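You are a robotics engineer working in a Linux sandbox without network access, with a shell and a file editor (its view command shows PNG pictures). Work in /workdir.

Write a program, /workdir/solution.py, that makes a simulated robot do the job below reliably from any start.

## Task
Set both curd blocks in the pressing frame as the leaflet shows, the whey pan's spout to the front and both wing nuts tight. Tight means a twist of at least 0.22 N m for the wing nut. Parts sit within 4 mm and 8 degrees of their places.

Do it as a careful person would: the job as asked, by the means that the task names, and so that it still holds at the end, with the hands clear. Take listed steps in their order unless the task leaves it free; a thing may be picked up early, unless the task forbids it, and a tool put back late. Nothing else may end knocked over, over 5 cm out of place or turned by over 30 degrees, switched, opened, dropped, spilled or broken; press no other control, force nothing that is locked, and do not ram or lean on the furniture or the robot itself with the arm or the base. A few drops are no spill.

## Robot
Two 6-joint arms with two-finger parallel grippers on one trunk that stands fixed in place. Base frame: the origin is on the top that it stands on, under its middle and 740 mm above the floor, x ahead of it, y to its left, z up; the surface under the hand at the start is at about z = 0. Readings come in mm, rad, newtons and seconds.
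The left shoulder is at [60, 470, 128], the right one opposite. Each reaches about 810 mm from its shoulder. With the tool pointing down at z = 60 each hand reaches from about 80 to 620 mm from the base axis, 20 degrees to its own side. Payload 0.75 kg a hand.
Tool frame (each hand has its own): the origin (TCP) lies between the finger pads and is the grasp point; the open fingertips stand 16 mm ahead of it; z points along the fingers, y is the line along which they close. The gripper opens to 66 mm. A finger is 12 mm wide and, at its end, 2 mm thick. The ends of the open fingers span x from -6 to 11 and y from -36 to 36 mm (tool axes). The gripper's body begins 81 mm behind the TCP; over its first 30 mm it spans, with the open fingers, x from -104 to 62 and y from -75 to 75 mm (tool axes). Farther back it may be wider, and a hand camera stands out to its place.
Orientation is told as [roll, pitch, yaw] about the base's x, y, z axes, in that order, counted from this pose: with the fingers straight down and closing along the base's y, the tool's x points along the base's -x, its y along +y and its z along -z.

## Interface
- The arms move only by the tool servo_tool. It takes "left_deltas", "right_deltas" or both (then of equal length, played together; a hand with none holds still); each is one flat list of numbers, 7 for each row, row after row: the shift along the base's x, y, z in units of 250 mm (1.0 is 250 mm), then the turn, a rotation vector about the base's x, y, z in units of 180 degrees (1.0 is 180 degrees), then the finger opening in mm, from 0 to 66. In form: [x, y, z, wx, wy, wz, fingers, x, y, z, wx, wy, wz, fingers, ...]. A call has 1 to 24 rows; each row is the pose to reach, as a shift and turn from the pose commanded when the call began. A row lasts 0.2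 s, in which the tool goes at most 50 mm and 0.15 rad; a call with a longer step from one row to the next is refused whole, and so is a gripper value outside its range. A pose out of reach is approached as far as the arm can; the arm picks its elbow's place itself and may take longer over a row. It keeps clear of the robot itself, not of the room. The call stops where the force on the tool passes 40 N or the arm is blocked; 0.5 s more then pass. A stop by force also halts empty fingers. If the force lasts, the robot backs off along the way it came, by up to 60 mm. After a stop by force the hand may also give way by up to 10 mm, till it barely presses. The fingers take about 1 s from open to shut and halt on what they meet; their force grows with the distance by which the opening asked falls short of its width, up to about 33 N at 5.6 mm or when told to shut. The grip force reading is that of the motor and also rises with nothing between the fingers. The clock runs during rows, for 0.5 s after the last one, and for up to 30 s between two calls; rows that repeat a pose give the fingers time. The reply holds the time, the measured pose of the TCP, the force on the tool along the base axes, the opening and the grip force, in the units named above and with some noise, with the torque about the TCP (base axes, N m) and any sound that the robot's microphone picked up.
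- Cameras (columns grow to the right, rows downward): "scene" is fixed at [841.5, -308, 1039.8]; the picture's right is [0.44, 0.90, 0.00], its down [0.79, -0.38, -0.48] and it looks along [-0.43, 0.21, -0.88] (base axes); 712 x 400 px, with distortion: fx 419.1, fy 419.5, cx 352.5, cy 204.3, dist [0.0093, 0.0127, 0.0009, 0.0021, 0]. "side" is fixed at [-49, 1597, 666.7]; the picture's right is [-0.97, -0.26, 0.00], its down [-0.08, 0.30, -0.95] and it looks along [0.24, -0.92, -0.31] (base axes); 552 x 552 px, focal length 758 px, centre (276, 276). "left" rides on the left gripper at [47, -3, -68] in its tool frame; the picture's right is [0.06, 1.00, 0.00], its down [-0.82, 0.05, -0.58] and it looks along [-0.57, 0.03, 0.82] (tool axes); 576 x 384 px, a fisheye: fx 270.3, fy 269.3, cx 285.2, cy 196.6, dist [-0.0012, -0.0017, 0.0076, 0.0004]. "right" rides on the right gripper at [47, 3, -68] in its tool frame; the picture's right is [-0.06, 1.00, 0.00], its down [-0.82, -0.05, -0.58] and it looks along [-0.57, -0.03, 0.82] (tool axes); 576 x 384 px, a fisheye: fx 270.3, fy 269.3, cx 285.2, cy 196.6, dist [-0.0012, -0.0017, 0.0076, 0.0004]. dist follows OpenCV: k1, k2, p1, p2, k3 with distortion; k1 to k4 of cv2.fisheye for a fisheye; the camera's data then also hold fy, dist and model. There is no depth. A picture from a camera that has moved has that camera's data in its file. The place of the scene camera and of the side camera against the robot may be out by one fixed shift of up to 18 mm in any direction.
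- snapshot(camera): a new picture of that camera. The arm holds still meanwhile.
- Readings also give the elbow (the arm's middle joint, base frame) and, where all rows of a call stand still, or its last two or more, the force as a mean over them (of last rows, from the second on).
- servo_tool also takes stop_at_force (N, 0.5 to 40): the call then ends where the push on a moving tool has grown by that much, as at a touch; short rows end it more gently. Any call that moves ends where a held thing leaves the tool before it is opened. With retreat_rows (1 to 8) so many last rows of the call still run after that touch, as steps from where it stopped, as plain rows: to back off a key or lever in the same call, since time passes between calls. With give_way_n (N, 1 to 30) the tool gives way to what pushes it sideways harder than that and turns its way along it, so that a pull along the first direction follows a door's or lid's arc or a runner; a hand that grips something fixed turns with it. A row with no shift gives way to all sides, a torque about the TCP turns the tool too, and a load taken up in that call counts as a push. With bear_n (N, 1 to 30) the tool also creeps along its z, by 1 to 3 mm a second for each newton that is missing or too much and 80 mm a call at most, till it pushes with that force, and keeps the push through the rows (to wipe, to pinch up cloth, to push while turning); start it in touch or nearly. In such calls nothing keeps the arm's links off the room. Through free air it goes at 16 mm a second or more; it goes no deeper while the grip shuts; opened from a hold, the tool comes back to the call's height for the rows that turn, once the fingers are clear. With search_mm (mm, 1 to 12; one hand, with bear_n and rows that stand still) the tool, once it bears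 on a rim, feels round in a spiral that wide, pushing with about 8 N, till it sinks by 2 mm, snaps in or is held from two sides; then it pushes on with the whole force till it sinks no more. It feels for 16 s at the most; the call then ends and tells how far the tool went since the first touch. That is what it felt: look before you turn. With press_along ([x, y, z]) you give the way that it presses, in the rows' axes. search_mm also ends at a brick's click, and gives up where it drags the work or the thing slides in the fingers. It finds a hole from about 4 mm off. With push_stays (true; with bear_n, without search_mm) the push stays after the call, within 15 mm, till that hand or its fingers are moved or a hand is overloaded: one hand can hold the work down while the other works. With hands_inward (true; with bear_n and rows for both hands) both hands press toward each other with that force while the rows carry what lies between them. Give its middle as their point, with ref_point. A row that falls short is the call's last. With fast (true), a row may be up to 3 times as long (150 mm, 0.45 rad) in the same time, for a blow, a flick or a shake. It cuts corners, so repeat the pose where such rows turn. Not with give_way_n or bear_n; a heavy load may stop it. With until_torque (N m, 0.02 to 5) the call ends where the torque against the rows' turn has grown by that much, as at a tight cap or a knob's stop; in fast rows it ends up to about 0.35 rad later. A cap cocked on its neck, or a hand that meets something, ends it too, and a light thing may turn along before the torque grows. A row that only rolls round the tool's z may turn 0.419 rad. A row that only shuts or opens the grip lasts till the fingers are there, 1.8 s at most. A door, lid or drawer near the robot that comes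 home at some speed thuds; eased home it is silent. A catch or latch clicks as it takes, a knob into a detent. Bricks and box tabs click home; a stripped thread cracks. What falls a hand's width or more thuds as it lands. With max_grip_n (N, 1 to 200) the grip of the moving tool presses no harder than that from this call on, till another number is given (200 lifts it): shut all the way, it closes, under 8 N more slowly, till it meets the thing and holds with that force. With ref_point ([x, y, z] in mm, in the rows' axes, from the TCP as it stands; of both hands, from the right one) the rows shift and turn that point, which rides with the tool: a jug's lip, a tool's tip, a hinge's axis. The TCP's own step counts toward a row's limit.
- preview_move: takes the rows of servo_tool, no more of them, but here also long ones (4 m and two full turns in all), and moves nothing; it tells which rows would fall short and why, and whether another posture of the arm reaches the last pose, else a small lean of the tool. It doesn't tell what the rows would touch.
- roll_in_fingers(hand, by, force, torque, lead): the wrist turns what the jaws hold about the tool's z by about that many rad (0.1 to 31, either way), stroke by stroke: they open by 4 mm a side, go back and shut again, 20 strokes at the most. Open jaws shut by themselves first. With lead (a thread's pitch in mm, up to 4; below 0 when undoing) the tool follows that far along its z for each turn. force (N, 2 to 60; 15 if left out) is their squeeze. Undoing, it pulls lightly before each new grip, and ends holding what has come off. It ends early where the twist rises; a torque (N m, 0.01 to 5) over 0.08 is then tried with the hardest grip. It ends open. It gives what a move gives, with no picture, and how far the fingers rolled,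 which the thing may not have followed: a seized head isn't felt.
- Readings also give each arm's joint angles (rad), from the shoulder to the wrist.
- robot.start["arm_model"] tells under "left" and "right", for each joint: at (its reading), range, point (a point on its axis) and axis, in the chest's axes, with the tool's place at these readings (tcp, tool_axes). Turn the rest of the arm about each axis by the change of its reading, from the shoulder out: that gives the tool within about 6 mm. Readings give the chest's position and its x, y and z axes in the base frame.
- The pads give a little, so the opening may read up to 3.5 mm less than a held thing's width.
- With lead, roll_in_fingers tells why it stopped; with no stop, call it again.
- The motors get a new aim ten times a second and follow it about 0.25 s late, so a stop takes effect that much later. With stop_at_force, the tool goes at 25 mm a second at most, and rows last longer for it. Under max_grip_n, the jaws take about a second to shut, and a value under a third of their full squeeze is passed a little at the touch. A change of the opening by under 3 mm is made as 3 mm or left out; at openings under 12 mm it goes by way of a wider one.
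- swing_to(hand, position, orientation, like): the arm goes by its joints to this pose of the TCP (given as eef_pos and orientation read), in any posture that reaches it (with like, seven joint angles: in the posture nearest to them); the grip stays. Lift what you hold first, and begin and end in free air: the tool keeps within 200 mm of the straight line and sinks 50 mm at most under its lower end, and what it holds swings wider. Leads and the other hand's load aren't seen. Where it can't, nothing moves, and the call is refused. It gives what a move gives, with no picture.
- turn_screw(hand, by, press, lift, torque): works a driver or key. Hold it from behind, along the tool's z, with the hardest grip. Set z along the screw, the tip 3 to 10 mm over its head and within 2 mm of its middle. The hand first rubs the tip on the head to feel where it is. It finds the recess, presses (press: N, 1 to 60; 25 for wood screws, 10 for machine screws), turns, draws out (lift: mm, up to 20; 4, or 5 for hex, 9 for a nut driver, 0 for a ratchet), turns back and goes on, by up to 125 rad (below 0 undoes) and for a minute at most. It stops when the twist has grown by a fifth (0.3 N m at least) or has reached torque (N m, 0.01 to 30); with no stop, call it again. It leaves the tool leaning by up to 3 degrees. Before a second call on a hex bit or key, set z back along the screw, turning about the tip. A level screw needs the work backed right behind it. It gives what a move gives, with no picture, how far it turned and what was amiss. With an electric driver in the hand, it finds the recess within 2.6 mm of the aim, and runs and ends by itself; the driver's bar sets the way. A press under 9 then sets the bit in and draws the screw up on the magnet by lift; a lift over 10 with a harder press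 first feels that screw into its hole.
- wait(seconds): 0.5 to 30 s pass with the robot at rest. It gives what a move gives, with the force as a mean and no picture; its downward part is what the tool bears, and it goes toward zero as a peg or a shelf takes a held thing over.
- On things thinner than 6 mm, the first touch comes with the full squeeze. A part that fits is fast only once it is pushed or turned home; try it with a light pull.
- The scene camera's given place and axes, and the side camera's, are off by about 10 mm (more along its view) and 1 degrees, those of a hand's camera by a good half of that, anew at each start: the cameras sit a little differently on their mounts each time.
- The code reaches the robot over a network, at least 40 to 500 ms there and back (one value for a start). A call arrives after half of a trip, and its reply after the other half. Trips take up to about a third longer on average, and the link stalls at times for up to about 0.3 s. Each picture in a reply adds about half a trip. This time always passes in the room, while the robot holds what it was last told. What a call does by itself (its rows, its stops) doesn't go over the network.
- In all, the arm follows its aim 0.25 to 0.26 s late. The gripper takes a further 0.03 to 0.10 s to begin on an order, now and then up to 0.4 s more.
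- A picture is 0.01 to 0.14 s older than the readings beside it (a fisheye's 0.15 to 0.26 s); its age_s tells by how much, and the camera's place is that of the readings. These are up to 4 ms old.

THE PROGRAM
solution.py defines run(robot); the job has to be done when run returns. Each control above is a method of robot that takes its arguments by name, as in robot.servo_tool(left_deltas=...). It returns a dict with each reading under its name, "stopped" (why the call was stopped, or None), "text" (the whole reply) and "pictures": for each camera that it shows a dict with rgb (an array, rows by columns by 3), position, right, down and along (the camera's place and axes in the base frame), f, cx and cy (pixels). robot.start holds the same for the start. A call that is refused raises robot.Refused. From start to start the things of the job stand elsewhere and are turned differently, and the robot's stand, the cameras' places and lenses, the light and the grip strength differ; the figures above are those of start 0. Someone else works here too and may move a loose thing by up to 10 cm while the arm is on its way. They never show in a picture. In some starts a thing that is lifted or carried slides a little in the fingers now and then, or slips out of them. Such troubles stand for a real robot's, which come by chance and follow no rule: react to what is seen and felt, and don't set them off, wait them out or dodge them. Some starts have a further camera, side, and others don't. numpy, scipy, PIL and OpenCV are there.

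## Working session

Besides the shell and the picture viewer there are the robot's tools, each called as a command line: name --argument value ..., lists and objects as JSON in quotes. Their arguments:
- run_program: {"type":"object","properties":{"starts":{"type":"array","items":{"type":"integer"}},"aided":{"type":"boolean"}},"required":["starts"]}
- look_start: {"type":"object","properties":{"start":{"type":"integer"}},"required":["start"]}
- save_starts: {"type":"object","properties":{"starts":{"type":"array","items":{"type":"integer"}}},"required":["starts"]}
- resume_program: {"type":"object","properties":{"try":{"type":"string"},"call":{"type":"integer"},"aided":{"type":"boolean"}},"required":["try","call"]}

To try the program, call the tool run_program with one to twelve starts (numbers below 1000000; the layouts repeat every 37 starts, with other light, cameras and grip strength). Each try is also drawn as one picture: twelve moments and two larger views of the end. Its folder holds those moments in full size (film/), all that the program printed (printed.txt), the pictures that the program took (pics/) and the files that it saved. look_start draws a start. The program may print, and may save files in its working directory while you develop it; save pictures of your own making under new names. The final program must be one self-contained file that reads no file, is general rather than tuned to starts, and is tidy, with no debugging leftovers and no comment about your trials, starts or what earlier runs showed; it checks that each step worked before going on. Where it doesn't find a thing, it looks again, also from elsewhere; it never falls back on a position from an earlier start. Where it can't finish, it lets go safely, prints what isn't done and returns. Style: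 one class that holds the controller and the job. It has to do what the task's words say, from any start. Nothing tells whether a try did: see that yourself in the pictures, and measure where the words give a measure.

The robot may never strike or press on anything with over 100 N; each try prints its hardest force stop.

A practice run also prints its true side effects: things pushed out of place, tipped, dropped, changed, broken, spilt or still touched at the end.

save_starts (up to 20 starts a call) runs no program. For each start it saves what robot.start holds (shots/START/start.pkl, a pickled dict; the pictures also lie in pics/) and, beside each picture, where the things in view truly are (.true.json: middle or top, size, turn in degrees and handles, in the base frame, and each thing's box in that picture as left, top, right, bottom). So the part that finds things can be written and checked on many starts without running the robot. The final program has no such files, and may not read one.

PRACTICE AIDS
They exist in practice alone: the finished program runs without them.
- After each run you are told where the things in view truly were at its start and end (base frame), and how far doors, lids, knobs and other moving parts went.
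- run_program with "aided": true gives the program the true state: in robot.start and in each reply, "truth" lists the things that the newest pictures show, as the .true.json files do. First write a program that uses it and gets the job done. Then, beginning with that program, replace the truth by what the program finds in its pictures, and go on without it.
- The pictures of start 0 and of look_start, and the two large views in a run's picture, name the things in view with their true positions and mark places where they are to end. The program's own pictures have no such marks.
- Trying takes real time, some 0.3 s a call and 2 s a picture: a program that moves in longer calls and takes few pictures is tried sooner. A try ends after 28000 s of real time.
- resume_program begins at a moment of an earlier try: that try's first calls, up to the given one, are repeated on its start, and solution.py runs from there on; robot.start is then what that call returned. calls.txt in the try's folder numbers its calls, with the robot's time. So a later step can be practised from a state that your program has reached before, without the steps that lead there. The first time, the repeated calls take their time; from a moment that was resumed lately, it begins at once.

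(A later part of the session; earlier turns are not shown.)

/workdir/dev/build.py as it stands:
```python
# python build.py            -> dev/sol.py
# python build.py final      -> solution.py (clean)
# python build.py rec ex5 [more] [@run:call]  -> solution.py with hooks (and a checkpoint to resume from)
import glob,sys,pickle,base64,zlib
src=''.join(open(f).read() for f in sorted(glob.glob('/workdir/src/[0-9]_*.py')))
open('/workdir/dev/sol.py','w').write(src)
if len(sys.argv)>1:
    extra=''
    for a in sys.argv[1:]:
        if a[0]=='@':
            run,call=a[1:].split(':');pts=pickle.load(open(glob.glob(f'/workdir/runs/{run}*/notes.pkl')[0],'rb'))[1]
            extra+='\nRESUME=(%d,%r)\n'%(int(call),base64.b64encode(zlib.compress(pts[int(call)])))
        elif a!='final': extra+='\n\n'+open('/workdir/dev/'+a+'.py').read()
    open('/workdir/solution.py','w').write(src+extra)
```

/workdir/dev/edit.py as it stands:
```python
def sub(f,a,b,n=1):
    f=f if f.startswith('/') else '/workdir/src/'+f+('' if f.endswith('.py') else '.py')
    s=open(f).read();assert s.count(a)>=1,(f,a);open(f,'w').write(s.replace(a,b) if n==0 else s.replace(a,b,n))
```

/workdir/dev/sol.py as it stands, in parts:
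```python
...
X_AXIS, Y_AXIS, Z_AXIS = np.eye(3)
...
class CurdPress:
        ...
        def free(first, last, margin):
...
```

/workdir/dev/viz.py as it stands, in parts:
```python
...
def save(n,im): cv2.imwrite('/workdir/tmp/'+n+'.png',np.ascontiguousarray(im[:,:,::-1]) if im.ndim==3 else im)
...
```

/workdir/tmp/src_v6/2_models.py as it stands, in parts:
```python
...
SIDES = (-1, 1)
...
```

```bash
cd /workdir; cat src/6_skills.py
```

```text
    # ------------------------------------------------------------ taking and putting

    def go(self, arm, tool, **options):
        """Moves to a pose by a free way; False if there is none."""
        legs = self.route(arm, nearest_posture(arm.side, tool))
        return bool(legs) and not self.travel(arm, *zip(legs, PACES), **options)

    def park(self, arm):
        rest = self.outlook(arm, 0, 200, 0, tilt=0)
        if np.linalg.norm(difference(rest, self.pose_of(arm))[:3]) > 40:
            self.go(arm, rest)

    def approach(self, arm, goal, check, opening=None):
        """Moves to the pose that goal() gives, with a halt for check() before the way down,
        on which the fingers take up the opening."""
        planned = nearest_posture(arm.side, goal())
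        legs = self.route(arm, planned, opening)
        if not legs or self.travel(arm, *zip(legs[:2], PACES), hold=2) or not check():
            return False
        arm.fingers = opening or arm.fingers
        down = np.reshape(legs[2], (-1, 6)) + nearest_posture(arm.side, goal()) - planned
        return not self.travel(arm, (down, PACES[2]), hold=2)

    def lift(self, arm, height):
        posture = nearest_posture(arm.side, shift(z=height) @ self.pose_of(arm))
        self.glide(arm, chain(arm.side, posture)[6], 8, hold=2)

    def settle(self, arm, goal, sideways, upright, tries, eye=None, **options):
        """Brings the tool to the pose that goal() gives, with a look from eye's camera before
        each correction. Tells whether it has come within these bounds."""
        for attempt in range(tries + 1):
            if eye:
                self.look(eye, arm.load)
            error = difference(goal(), self.pose_of(arm))
            spin, reach = error[3:], np.zeros((1, 3))
            if arm.load:
                reach = (carry(self.pose_of(arm.load), SOLES[arm.load.kind])
                         - self.pose_of(arm)[:3, 3])
            miss = error[:3] + np.cross(spin, reach)
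            if (np.hypot(miss[:, 0], miss[:, 1]).max() < sideways
                    and np.abs(miss[:, 2]).max() < upright and np.linalg.norm(spin) < 0.03):
                return True
            if attempt == tries or self.glide(arm, goal(), 6, hold=2, **options):
                return False

    def take(self, plan):
        """Picks the thing up; False if it is not as planned, or the grip misses it or lets it
        slide, in which case it is put back."""
        arm, thing, grip = plan.arm, plan.thing, plan.grip
        self.park(self.other(arm))
        thing.base = thing.base @ turn(Z_AXIS, plan.start)
        expected = self.pose_of(thing)

        def goal(height=APPROACH):
            return shift(z=height) @ self.pose_of(thing) @ grip.tool

        def as_planned(near=False):
            self.drift(thing, 2, 0.04)
            shot = self.look(arm)
            outline = shot.seen.get(id(thing))
            if self.support(shot, thing) < 0.55 and (near or outline and outline.share > 0.5):
                thing.trust = 0
            self.discover(shot)
            moved = difference(self.pose_of(thing), expected)
            room = self.room(arm.side, solve_joints(arm.side, goal(0)), grip.opening,
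                             self.surroundings(thing), 1)
            return (thing.trust > 0 and room > -1 and np.linalg.norm(moved[:3]) < 14
                    and np.linalg.norm(moved[3:]) < 0.25)

        if not (self.approach(arm, goal, as_planned, grip.opening) and as_planned(near=True)):
            return False
        self.settle(arm, goal, 2, 6, 2)
        if not self.glide(arm, goal(1), 8, hold=2):
            self.settle(arm, lambda: goal(0), 1.2, 1.5, 3)
            self.set_fingers(arm, 0, max_grip_n=HANDLING[thing.kind].force)
        if not max(grip.width - 5 - grip.give, 0.5 * grip.width) < arm.opening < grip.width + 3:
            self.set_fingers(arm, grip.opening)
            self.lift(arm, APPROACH)
            return False
        origin = Record(on=thing.parent, place=self.local_pose(thing), play=8)
        self.hand_over(thing, arm)
        arm.load, arm.grip, arm.least_width, thing.fallen = thing, grip, 0.5 * arm.opening, False
        self.burden(arm, HANDLING[thing.kind].sag)
        self.loosen(thing, self.sway(thing))
        self.lift(arm, APPROACH)
        self.look(arm, thing)
        pads = carry(inverse(self.local_pose(thing)), PAD_MIDDLE) - carry(grip.tool, PAD_MIDDLE)
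        if np.linalg.norm(pads) > 7:
            self.lift(arm, min(expected[2, 3] - self.pose_of(thing)[2, 3], 0))
            self.release(arm, origin)
        return bool(arm.load)

    @staticmethod
    def burden(arm, sag):
        """Allows for a load that makes the shoulder sag by so much more, or less."""
        arm.leads[1:3] += sag * np.array([(-1, 0.4), (-0.4, 0.1)])
        arm.lead_doubt[1:3] += np.eye(2) * (0.25 * sag) ** 2

    def unload(self, arm, opening):
        thing, arm.load = arm.load, None
        thing.shape = SHAPES[thing.kind]
        self.burden(arm, -HANDLING[thing.kind].sag)
        self.set_fingers(arm, opening)

    def off_seat(self, thing, seat):
        """How far the thing is from its seat: sideways, and upward at its highest end."""
        frame = inverse(self.seat_pose(seat)) @ self.pose_of(thing)
        return np.hypot(frame[0, 3], frame[1, 3]), carry(frame, SOLES[thing.kind])[:, 2].max()

    def target(self, seat, share):
        """The seat, shifted by up to a share of its play toward its true place in the frame."""
        frame, target = self.pose_of(self.frame), self.seat_pose(seat)
        if seat.on is None or seat.on is self.frame:
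            return target
        x, y, _ = carry(inverse(frame), target[:3, 3])
        way = frame[:3, :2] @ (-x, -wrapped(y, RING_Y))
        return shift(*unit(way) * min(np.linalg.norm(way), share * seat.play)) @ target

    def viewpoints(self, arm, bar):
        """Poses of the tool from which its camera sees both ends of the held bar, best first."""
        bodies, number = self.bodies(arm), [id(thing) for thing in self.known()].index(id(bar))
        frame, views = self.pose_of(bar), []
        marks = carry(frame, np.array([(0, y, 18) for y in (-124, -100, -70, 70, 100, 124)]))
        bounds = carry(frame, np.array(list(itertools.product((-18, 18), (-144, 144), (-20, 18)))))
        for angle, distance, height, tilt in itertools.product(
                np.radians(np.arange(0, 360, 12)), (170, 200, 230, 260), (40, 80), (-0.1, 0.15)):
            tool = (shift(*frame[:3, 3]) @ turn(Z_AXIS, angle) @ shift(-distance, 0, height)
                    @ turn(Y_AXIS, -tilt) @ DOWNWARD)
            cost = self.strain(arm, tool) + 2.5 * np.sin(angle) ** 4 + distance / 100
            camera = tool @ arm.mount
            eye = camera[:3, 3]
            if cost < np.inf and np.all(np.abs(unit(bounds - eye) @ camera[:3, :2]) < (0.72, 0.58)):
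                fingers = [(FINGERS[side], tool @ shift(y=side * FULL_OPENING / 2))
                           for side in SIDES]
                hidden = (np.sum(cast(eye, unit(marks - eye), bodies)[1] != number)
                          + np.sum(cast(eye, unit(bounds - eye), fingers)[1] >= 0))
                views.append((cost + 0.5 * hidden, tool))
        return [tool for _, tool in sorted(views, key=lambda view: view[0])]

    def post_witness(self, holder):
        """Sets the other hand to watch the bar, which hides the studs from the camera of the
        hand that holds it. Gives the arm that is to look."""
        arm, bar = self.other(holder), holder.load
        arm.fingers, around = FULL_OPENING, obstacles(self.bodies(arm))
        for tool in self.viewpoints(arm, bar):
            room = self.room(arm.side, solve_joints(arm.side, tool), FULL_OPENING, around, 30)
            if room >= 30 and self.go(arm, tool, hold=2):
                self.loosen(bar, np.r_[8 * self.local_pose(bar)[:3, 1], 0, 0, 0][:, None])
                return arm
        return holder

    def holding_pose(self, plan, height, share=0.25):
        """The pose of the tool that holds the thing so high over the place that it is offered to.
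        A nut may lean a little for the arm to reach it."""
        seat, grip = plan.seat, inverse(self.local_pose(plan.thing))
        frame = (shift(*seat.play * plan.aside, height) @ self.target(seat, share)
                 @ turn(Z_AXIS, plan.end))
        return (reachable(plan.arm.side, frame, grip) if seat.threaded else frame) @ grip

    def in_reach(self, plan):
        tool = self.holding_pose(plan, plan.seat.rims[0])
        return within_range(solve_joints(plan.arm.side, tool) - self.joint_errors(plan.arm))

    def sinks_home(self, plan):
        """Lowers the held thing the rest of its way; False if something holds it up."""
        def goal():
            return self.holding_pose(plan, plan.seat.drop, 0.6)

        if plan.seat.drop < plan.seat.rims[-1] - 6:
            self.settle(plan.arm, goal, 1.2, 1.5, 3, touching=True)
        return self.pose_of(plan.arm)[2, 3] - goal()[2, 3] < 5

    def jiggle(self, arm, tool):
        """Moves the tool to a pose, and to and fro across it in one direction after another."""
        spots = [shift(JIGGLE * np.cos(angle), JIGGLE * np.sin(angle)) @ tool
                 for angle in np.arange(7) * 6 * np.pi / 7]
        legs = [([solve_joints(arm.side, spot)], 2.5) for spot in (tool, *spots, tool)]
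        self.travel(arm, *legs, hold=2, touching=True)

    def pass_rim(self, plan, rim, eye):
        """Lines the held thing up over a rim and lowers it, in one place after another; True
        once it is past the rim, and after the last rim all the way down."""
        arm, thing, seat = plan.arm, plan.thing, plan.seat
        for aside in plan.aside + OFFERS:
            plan.aside = aside
            if not self.in_reach(plan):
                break
            self.glide(arm, self.holding_pose(plan, rim + 4.5), 6, hold=2,
                       touching=rim < seat.rims[0])
            self.settle(arm, lambda: self.holding_pose(plan, rim + 4), 0.45 * seat.play + 0.1,
                        2.5, 6, eye, touching=rim < seat.rims[0])
            for _ in range(2):
                if thing.kind == 'bar' and seat.on:
                    self.jiggle(arm, self.holding_pose(plan, rim - 3))
                self.glide(arm, self.holding_pose(plan, max(rim - 6, seat.drop)), 4, hold=2,
                           touching=True)
                self.look(eye, thing)
                if self.off_seat(thing, seat)[1] < max(rim - 2.5, seat.drop + 2.8, seat.play):
                    if rim > seat.rims[-1] or self.sinks_home(plan):
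                        return True
                    self.look(eye, thing)
        return False

    def put(self, plan):
        """Carries the held thing to its seat and lowers it into it; False if it does not go in."""
        arm, thing, seat = plan.arm, plan.thing, plan.seat

        def still_fits():
            self.loosen(thing, 0.5 * self.sway(thing))
            self.look(arm, thing)
            return self.in_reach(plan)

        plan.aside = np.zeros(2)
        if not self.approach(arm, lambda: self.holding_pose(plan, seat.rims[0] + 15), still_fits):
            return False
        eye = self.post_witness(arm) if thing.kind == 'bar' and seat.on else arm
        self.look(eye, thing)
        return all(self.pass_rim(plan, rim, eye) for rim in seat.rims)

    def lose(self, thing):
        """Notes that the thing is no longer where it was believed to be, and may have toppled."""
        x, y, _ = carry(self.pose_of(thing), thing.shape.middle)
        self.admit(thing, shift(x, y), None, (1, 1, 0.1, 0, 0, 0))
        thing.trust, thing.fallen = 0, thing.kind in TOPPLING

    def rests_in(self, arm, thing, seat, left):
        """Looks whether the thing has dropped into the seat from the pose where it was left."""
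        parent = seat.on and self.frame
        view = inverse(self.pose_of(parent))
        left, place = view @ left, view @ self.seat_pose(seat)
        yaw = wrapped(heading(left), thing.shape.period) if thing.shape.period else 0
        hidden = thing.kind == 'curd' and seat.on

        def suppose(frame):
            self.admit(thing, frame, parent, (0, 0, 0.4, 0.003, 0.003, 0))
            self.drift(thing, 1.5, 0.02)

        suppose(place if hidden else shift(*left[:2, 3], place[2, 3]) @ turn(Z_AXIS, yaw))
        thing.trust = 2
        if hidden and self.shows_curd(self.take_picture(arm), self.seat_pose(seat)):
            return True
        if hidden:
            suppose(left)
        shot = self.look(arm, thing, left)
        sideways, upward = self.off_seat(thing, seat)
        if (self.support(shot, thing, 0.45) > (0.25 if seat.on else 0.7)
                and sideways < seat.play + 2.5 and upward < 4 and not hidden):
            return True
        thing.trust = 2 * bool(seat.on and self.support(shot, thing) > 0.6)
        return False

    def release(self, arm, seat):
        """Lets go over the seat, draws back and looks; True if the thing rests in the seat."""
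        thing = arm.load
        self.unload(arm, arm.grip.opening)
        left = self.pose_of(thing)
        for height in (APPROACH + 10, 35):
            self.lift(arm, height)
            if self.rests_in(arm, thing, seat, left):
                return True
        if not thing.trust:
            self.lose(thing)
            self.discover(self.look(arm))
        return False

    def put_aside(self, arm):
        """Puts the held thing down on a free place on the table, letting it go a little above
        that if the fingertips are in the way."""
        self.park(self.other(arm))
        thing = arm.load
        grip = Record(tool=inverse(self.local_pose(thing)), opening=arm.grip.opening)
        around = self.surroundings(thing)
        rest = -max(lean(grip.tool @ DOWNWARD) - 1, 0) * (thing.kind in TOPPLING)
        for drop, seat in itertools.product(
                (0, 3, 8), itertools.islice(self.free_seats(thing, rest), 20)):
            seat.rims, seat.drop = [drop], drop
            end = self.stance(arm, thing, seat.place, grip, (drop, drop + 15), around, 5)[1]
            if end is not None and self.put(Record(thing=thing, arm=arm, seat=seat, end=end)):
                self.release(arm, seat)
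                return
        raise Stuck(f'there is no place to put the {thing.kind} down')
```

```bash
cd /workdir/dev; python build.py; awk 'length>100{print FILENAME": "FNR": "length}' ../src/*.py; python - <<'E'
import ast,re,collections
src=open('/workdir/dev/sol.py').read()
t=ast.parse(src)
defs=set()
for n in ast.walk(t):
    if isinstance(n,(ast.FunctionDef,ast.ClassDef)): defs.add(n.name)
for n in t.body:
    if isinstance(n,ast.Assign):
        for x in ast.walk(n):
            if isinstance(x,ast.Name) and isinstance(x.ctx,ast.Store) and x.id.isupper(): defs.add(x.id)
for d in sorted(defs):
    c=len(re.findall(r'\b'+d+r'\b',src))
    if c<2: print('unused',d)
# attributes stored but never loaded
st=collections.Counter();ld=collections.Counter()
for n in ast.walk(t):
    if isinstance(n,ast.Attribute):
        (st if isinstance(n.ctx,ast.Store) else ld)[n.attr]+=1
    if isinstance(n,ast.Call) and getattr(n.func,'id','')=='Record':
        for k in n.keywords:
            if k.arg: st[k.arg]+=1
print([a for a in st if not ld[a]])
# unused args / locals
for f in ast.walk(t):
    if isinstance(f,ast.FunctionDef):
        names=collections.Counter(x.id for x in ast.walk(f) if isinstance(x,ast.Name) and isinstance(x.ctx,ast.Load))
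        for a in f.args.args:
            if not names[a.arg]: print('arg',f.name,a.arg)
        for x in ast.walk(f):
            if isinstance(x,ast.Name) and isinstance(x.ctx,ast.Store) and not names[x.id] and x.id!='_': print('local',f.name,x.id)
E
python -m pyflakes sol.py 2>&1 | head; python -m pycodestyle --max-line-length=100 sol.py 2>&1 | head; grep -n -B2 -A1 '# -----' sol.py | head -100
```

```text
../src/3_sight.py: 449: 101
../src/5_plan.py: 51: 101
unused __init__
[]
local blobs count
python3.13: No module named pyflakes
python3.13: No module named pycodestyle
15-from scipy.spatial.transform import Rotation
16-
17:# ---------------------------------------------------------------- rigid motions
18-
--
80-
81-
82:# ---------------------------------------------------------------- solids
83-
--
256-
257-
258:# ---------------------------------------------------------------- the things on the table
259-
--
366-
367-
368:# ---------------------------------------------------------------- the robot
369-
--
503-
504-
505:# ---------------------------------------------------------------- pictures
506-
--
621-    fine = sharp_edges(shot, rough, outline.normals, by_hue)
622-    outline.found = rough + outline.normals * fine[:, None]
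623:# ---------------------------------------------------------------- the controller
624-
--
696-            arm.lead_doubt = LEAD_DOUBT[:, None] ** 2 * np.eye(2)
697-
698:    # ------------------------------------------------------------ the estimate
699-
--
800-                   (FIXTURES, np.eye(4))])
801-
802:    # ------------------------------------------------------------ sight
803-
--
1182-                if not any(self.try_patch(shot, thing, spots) for spots in patches):
1183-                    tried.add((thing.kind, thing.fallen))
1184:    # ------------------------------------------------------------ motion
1185-
--
1311-                @ DOWNWARD)
1312-
1313:    # ------------------------------------------------------------ planning
1314-
--
1507-        return None
1508-
1509:    # ------------------------------------------------------------ taking and putting
1510-
--
1789-        raise Stuck(f'there is no place to put the {thing.kind} down')
1790-
1791:    # ------------------------------------------------------------ the wing nuts
1792-
--
1866-        raise Stuck('a wing nut does not get tight')
1867-
1868:    # ------------------------------------------------------------ the job
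1869-
```

```bash
cd /workdir/dev; python - <<'E'
from edit import sub
sub('3_sight',"""        marks = np.array([(side * x, y, 2) for side in SIDES for x in (58, 64, 70) for y in (-4, 4)])
""","""        marks = np.array(list(itertools.product((-70, -64, -58, 58, 64, 70), (-4, 4), [2])))
""")
sub('3_sight',"""        count, labels = cv2.connectedComponents(free.astype(np.uint8))
""","""        labels = cv2.connectedComponents(free.astype(np.uint8))[1]
""")
sub('5_plan',"""                    for way in (inward, -X_AXIS, X_AXIS) if not length and up in (0, 15, 60) else ():
""","""                    if length or up not in (0, 15, 60):
                        continue
                    for way in (inward, -X_AXIS, X_AXIS):
""")
sub('2_models',"""# close, counted from its y, and its width there. Rims are the heights over its place at which the
# part may catch on its way down, with so much play to the side. It is let go at the height drop.
""","""# close, counted from its y, and its width there. Rims are the heights over its place at which the
# part may catch on its way down, with so much play to the side. It is let go at the height drop.
# A nut is threaded with its first two grips only; the others serve to move it to a handier place.
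""")
E
cd ../src
python - <<'E'
s=open('2_models.py').read().rstrip('\n')+'\n\n\n'; open('2_models.py','w').write(s)
s=open('3_sight.py').read().rstrip('\n')+'\n\n'; open('3_sight.py','w').write(s)
E
cd ../dev; python build.py; awk 'length>100{print FILENAME": "FNR": "length}' sol.py; grep -n -B3 'the controller\|-- motion' sol.py; ls ../tmp tmp 2>/dev/null | grep -i -E 'leaf|lf' | head
```

```text
623-    outline.found = rough + outline.normals * fine[:, None]
624-
625-
626:# ---------------------------------------------------------------- the controller
--
1185-                if not any(self.try_patch(shot, thing, spots) for spots in patches):
1186-                    tried.add((thing.kind, thing.fallen))
1187-
1188:    # ------------------------------------------------------------ motion
leaf.pkl
```

```bash
cd /workdir; ls runs | tail -30; ls runs/038_start63 runs/038_start63/film; ls runs/038_start63/pics | head -30; ls tmp | head -100
```

```text
031_start73
032_start68
033_start0
034_start68
035_start105
035_start106
035_start108
035_start110
035_start40
035_start41
035_start43
035_start44
035_start45
035_start46
035_start48
035_start84
036_start110
037_start110
038_start50
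038_start51
038_start52
038_start53
038_start54
038_start55
038_start57
038_start58
038_start59
038_start60
038_start62
038_start63
runs/038_start63:
calls.txt
film
film.png
log.pkl
notes.pkl
pics
printed.txt
solution.py
trace.txt

runs/038_start63/film:
00_0s.png
01_58s.png
02_100s.png
03_166s.png
04_240s.png
05_370s.png
06_511s.png
07_747s.png
08_875s.png
09_1081s.png
10_1266s.png
11_1483s.png
000_left.json
000_left.png
000_right.json
000_right.png
000_scene.json
000_scene.png
000_side.json
000_side.png
003_left.json
003_left.png
007_right.json
007_right.png
011_right.json
011_right.png
014_right.json
014_right.png
016_right.json
016_right.png
019_right.json
019_right.png
021_right.json
021_right.png
025_left.json
025_left.png
028_left.json
028_left.png
030_left.json
030_left.png
033_left.json
033_left.png
a.png
b.png
ba.pkl
colours.txt
frames.pkl
ims.pkl
lab.pkl
lay0.png
lay20.png
leaf.pkl
look.png
look_a.png
mounts.pkl
near.pkl
s0.png
sheet0.png
sheet18.png
sheet27.png
sheet36.png
sheet9.png
src_v1
src_v2
src_v3
src_v4
src_v5
src_v6
t40.txt
```

```bash
cd /workdir; python - <<'E'
from PIL import Image
import glob
fs=sorted(glob.glob('runs/038_start63/pics/0[0-3]*_[lr]*.png'))[2:14]
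ims=[Image.open(f).convert('RGB') for f in fs]
W,H=ims[0].size
sheet=Image.new('RGB',(W*3,H*4))
for i,im in enumerate(ims): sheet.paste(im,((i%3)*W,(i//3)*H))
sheet.save('tmp/a.png');print(fs)
E
```

```text
['runs/038_start63/pics/003_left.png', 'runs/038_start63/pics/007_right.png', 'runs/038_start63/pics/011_right.png', 'runs/038_start63/pics/014_right.png', 'runs/038_start63/pics/016_right.png', 'runs/038_start63/pics/019_right.png', 'runs/038_start63/pics/021_right.png', 'runs/038_start63/pics/025_left.png', 'runs/038_start63/pics/028_left.png', 'runs/038_start63/pics/030_left.png', 'runs/038_start63/pics/033_left.png', 'runs/038_start63/pics/035_left.png']
```

View /workdir/tmp/a.png

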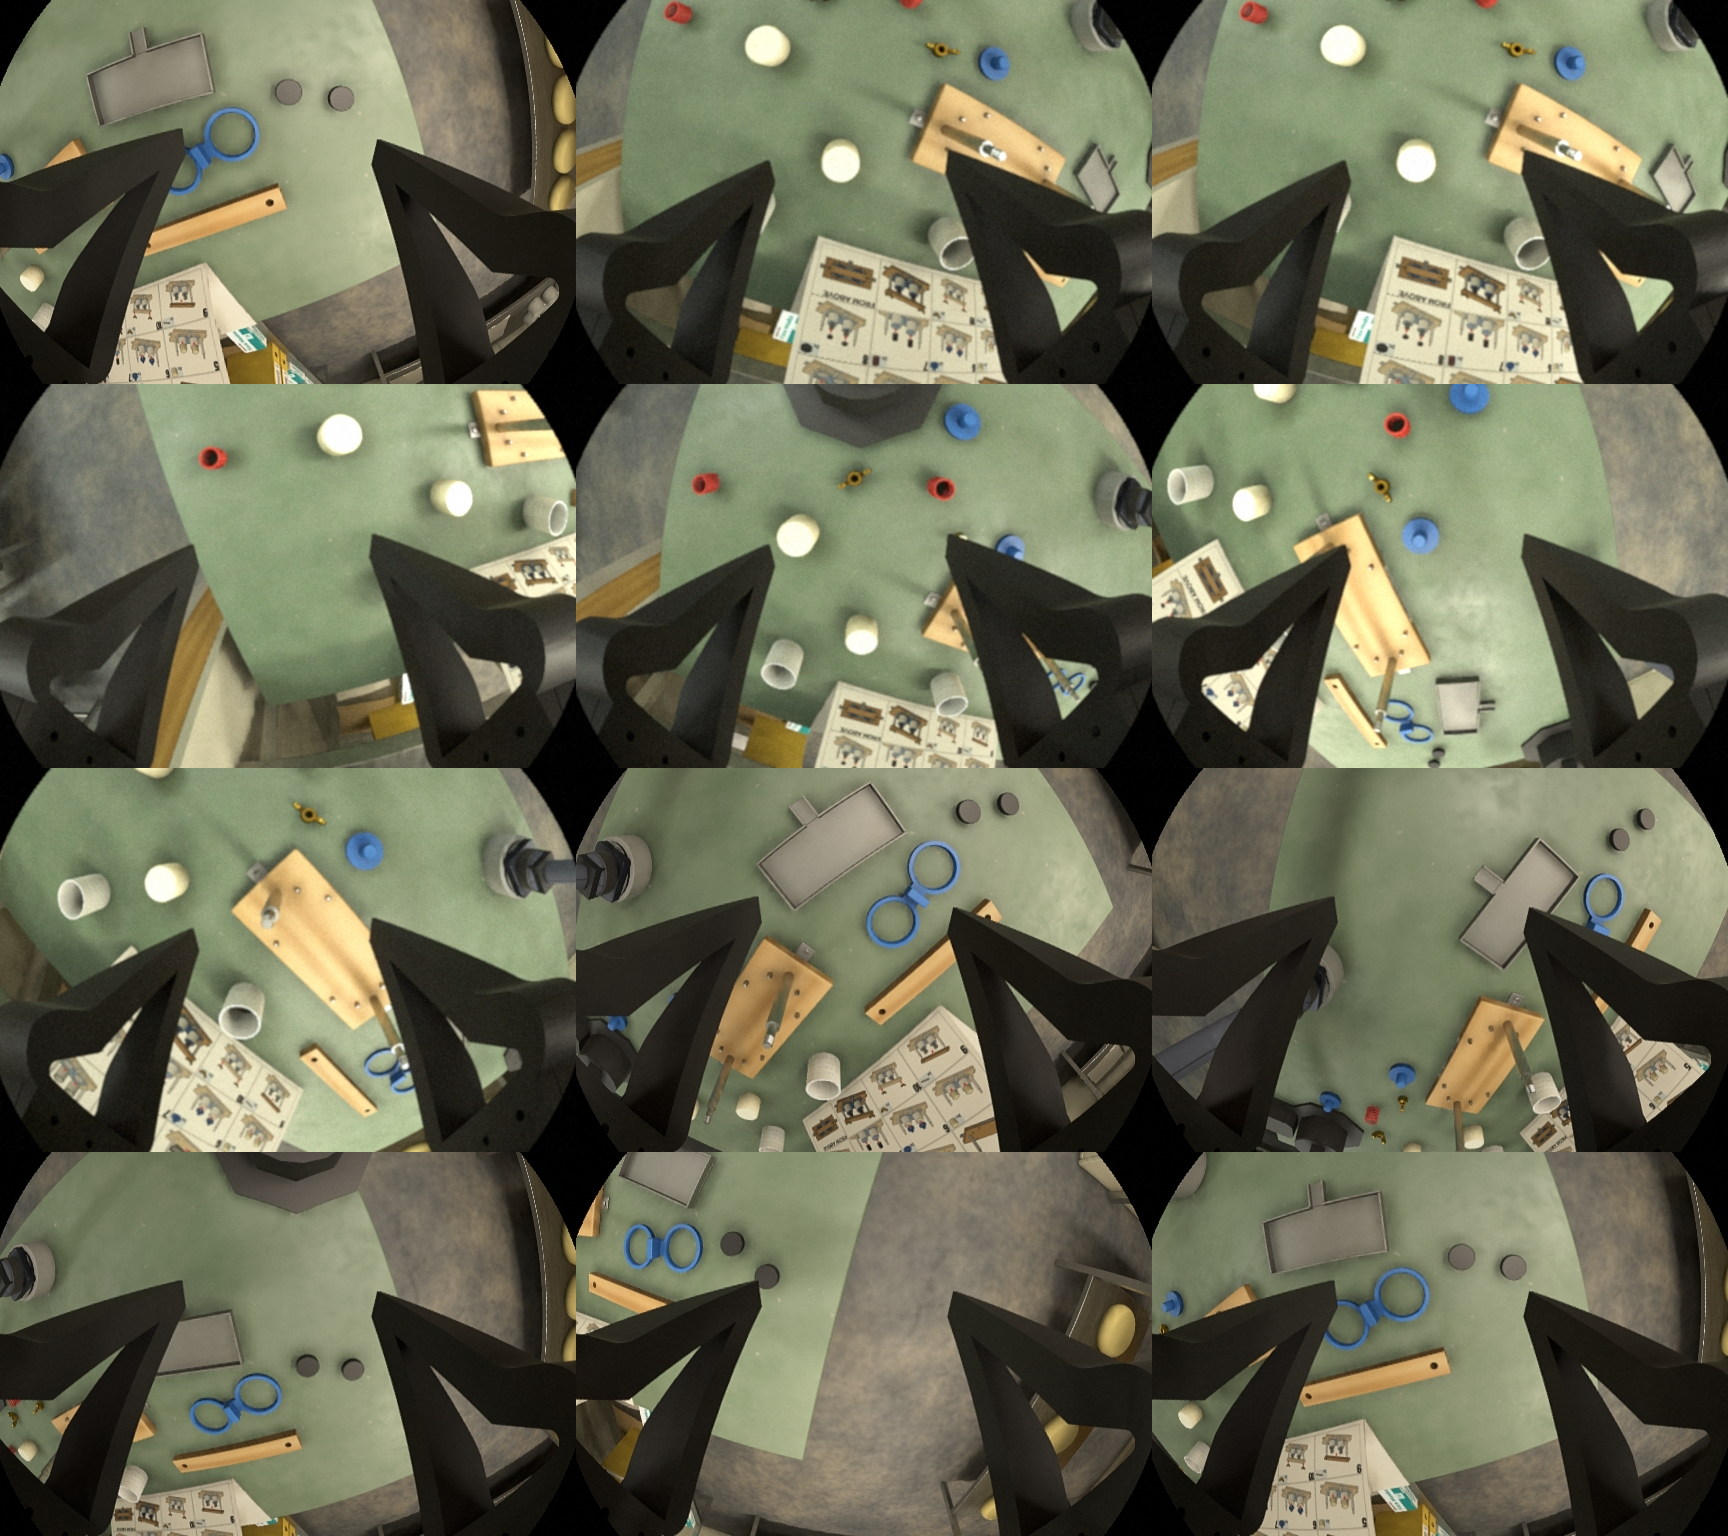

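```bash
cd /workdir/dev; python build.py final; cd ..; wc -l solution.py; python -c "import ast;ast.parse(open('solution.py').read())"; tail -12 solution.py; grep -n -i -E 'open\(|pickle|truth|import ' solution.py
```

```text
2009 solution.py
        except (Stuck, self.robot.Refused) as trouble:
            left = [thing.kind for thing in self.things[2:]
                    if not any(thing is done for done in self.installed)]
            print(f'Not done, as {trouble}. Not in place: {", ".join(left) or "nothing"}. '
                  f'Wing nuts not tight: {2 - sum(thing.tight for thing in self.things)}.')
        for arm in self.arms:
            with contextlib.suppress(self.robot.Refused):
                self.stand_back(arm)


def run(robot):
    CurdPress(robot).run()
8:import contextlib
9:import itertools
10:from types import SimpleNamespace as Record
12:import cv2
13:import numpy as np
14:from scipy.spatial import ConvexHull
15:from scipy.spatial.transform import Rotation
```

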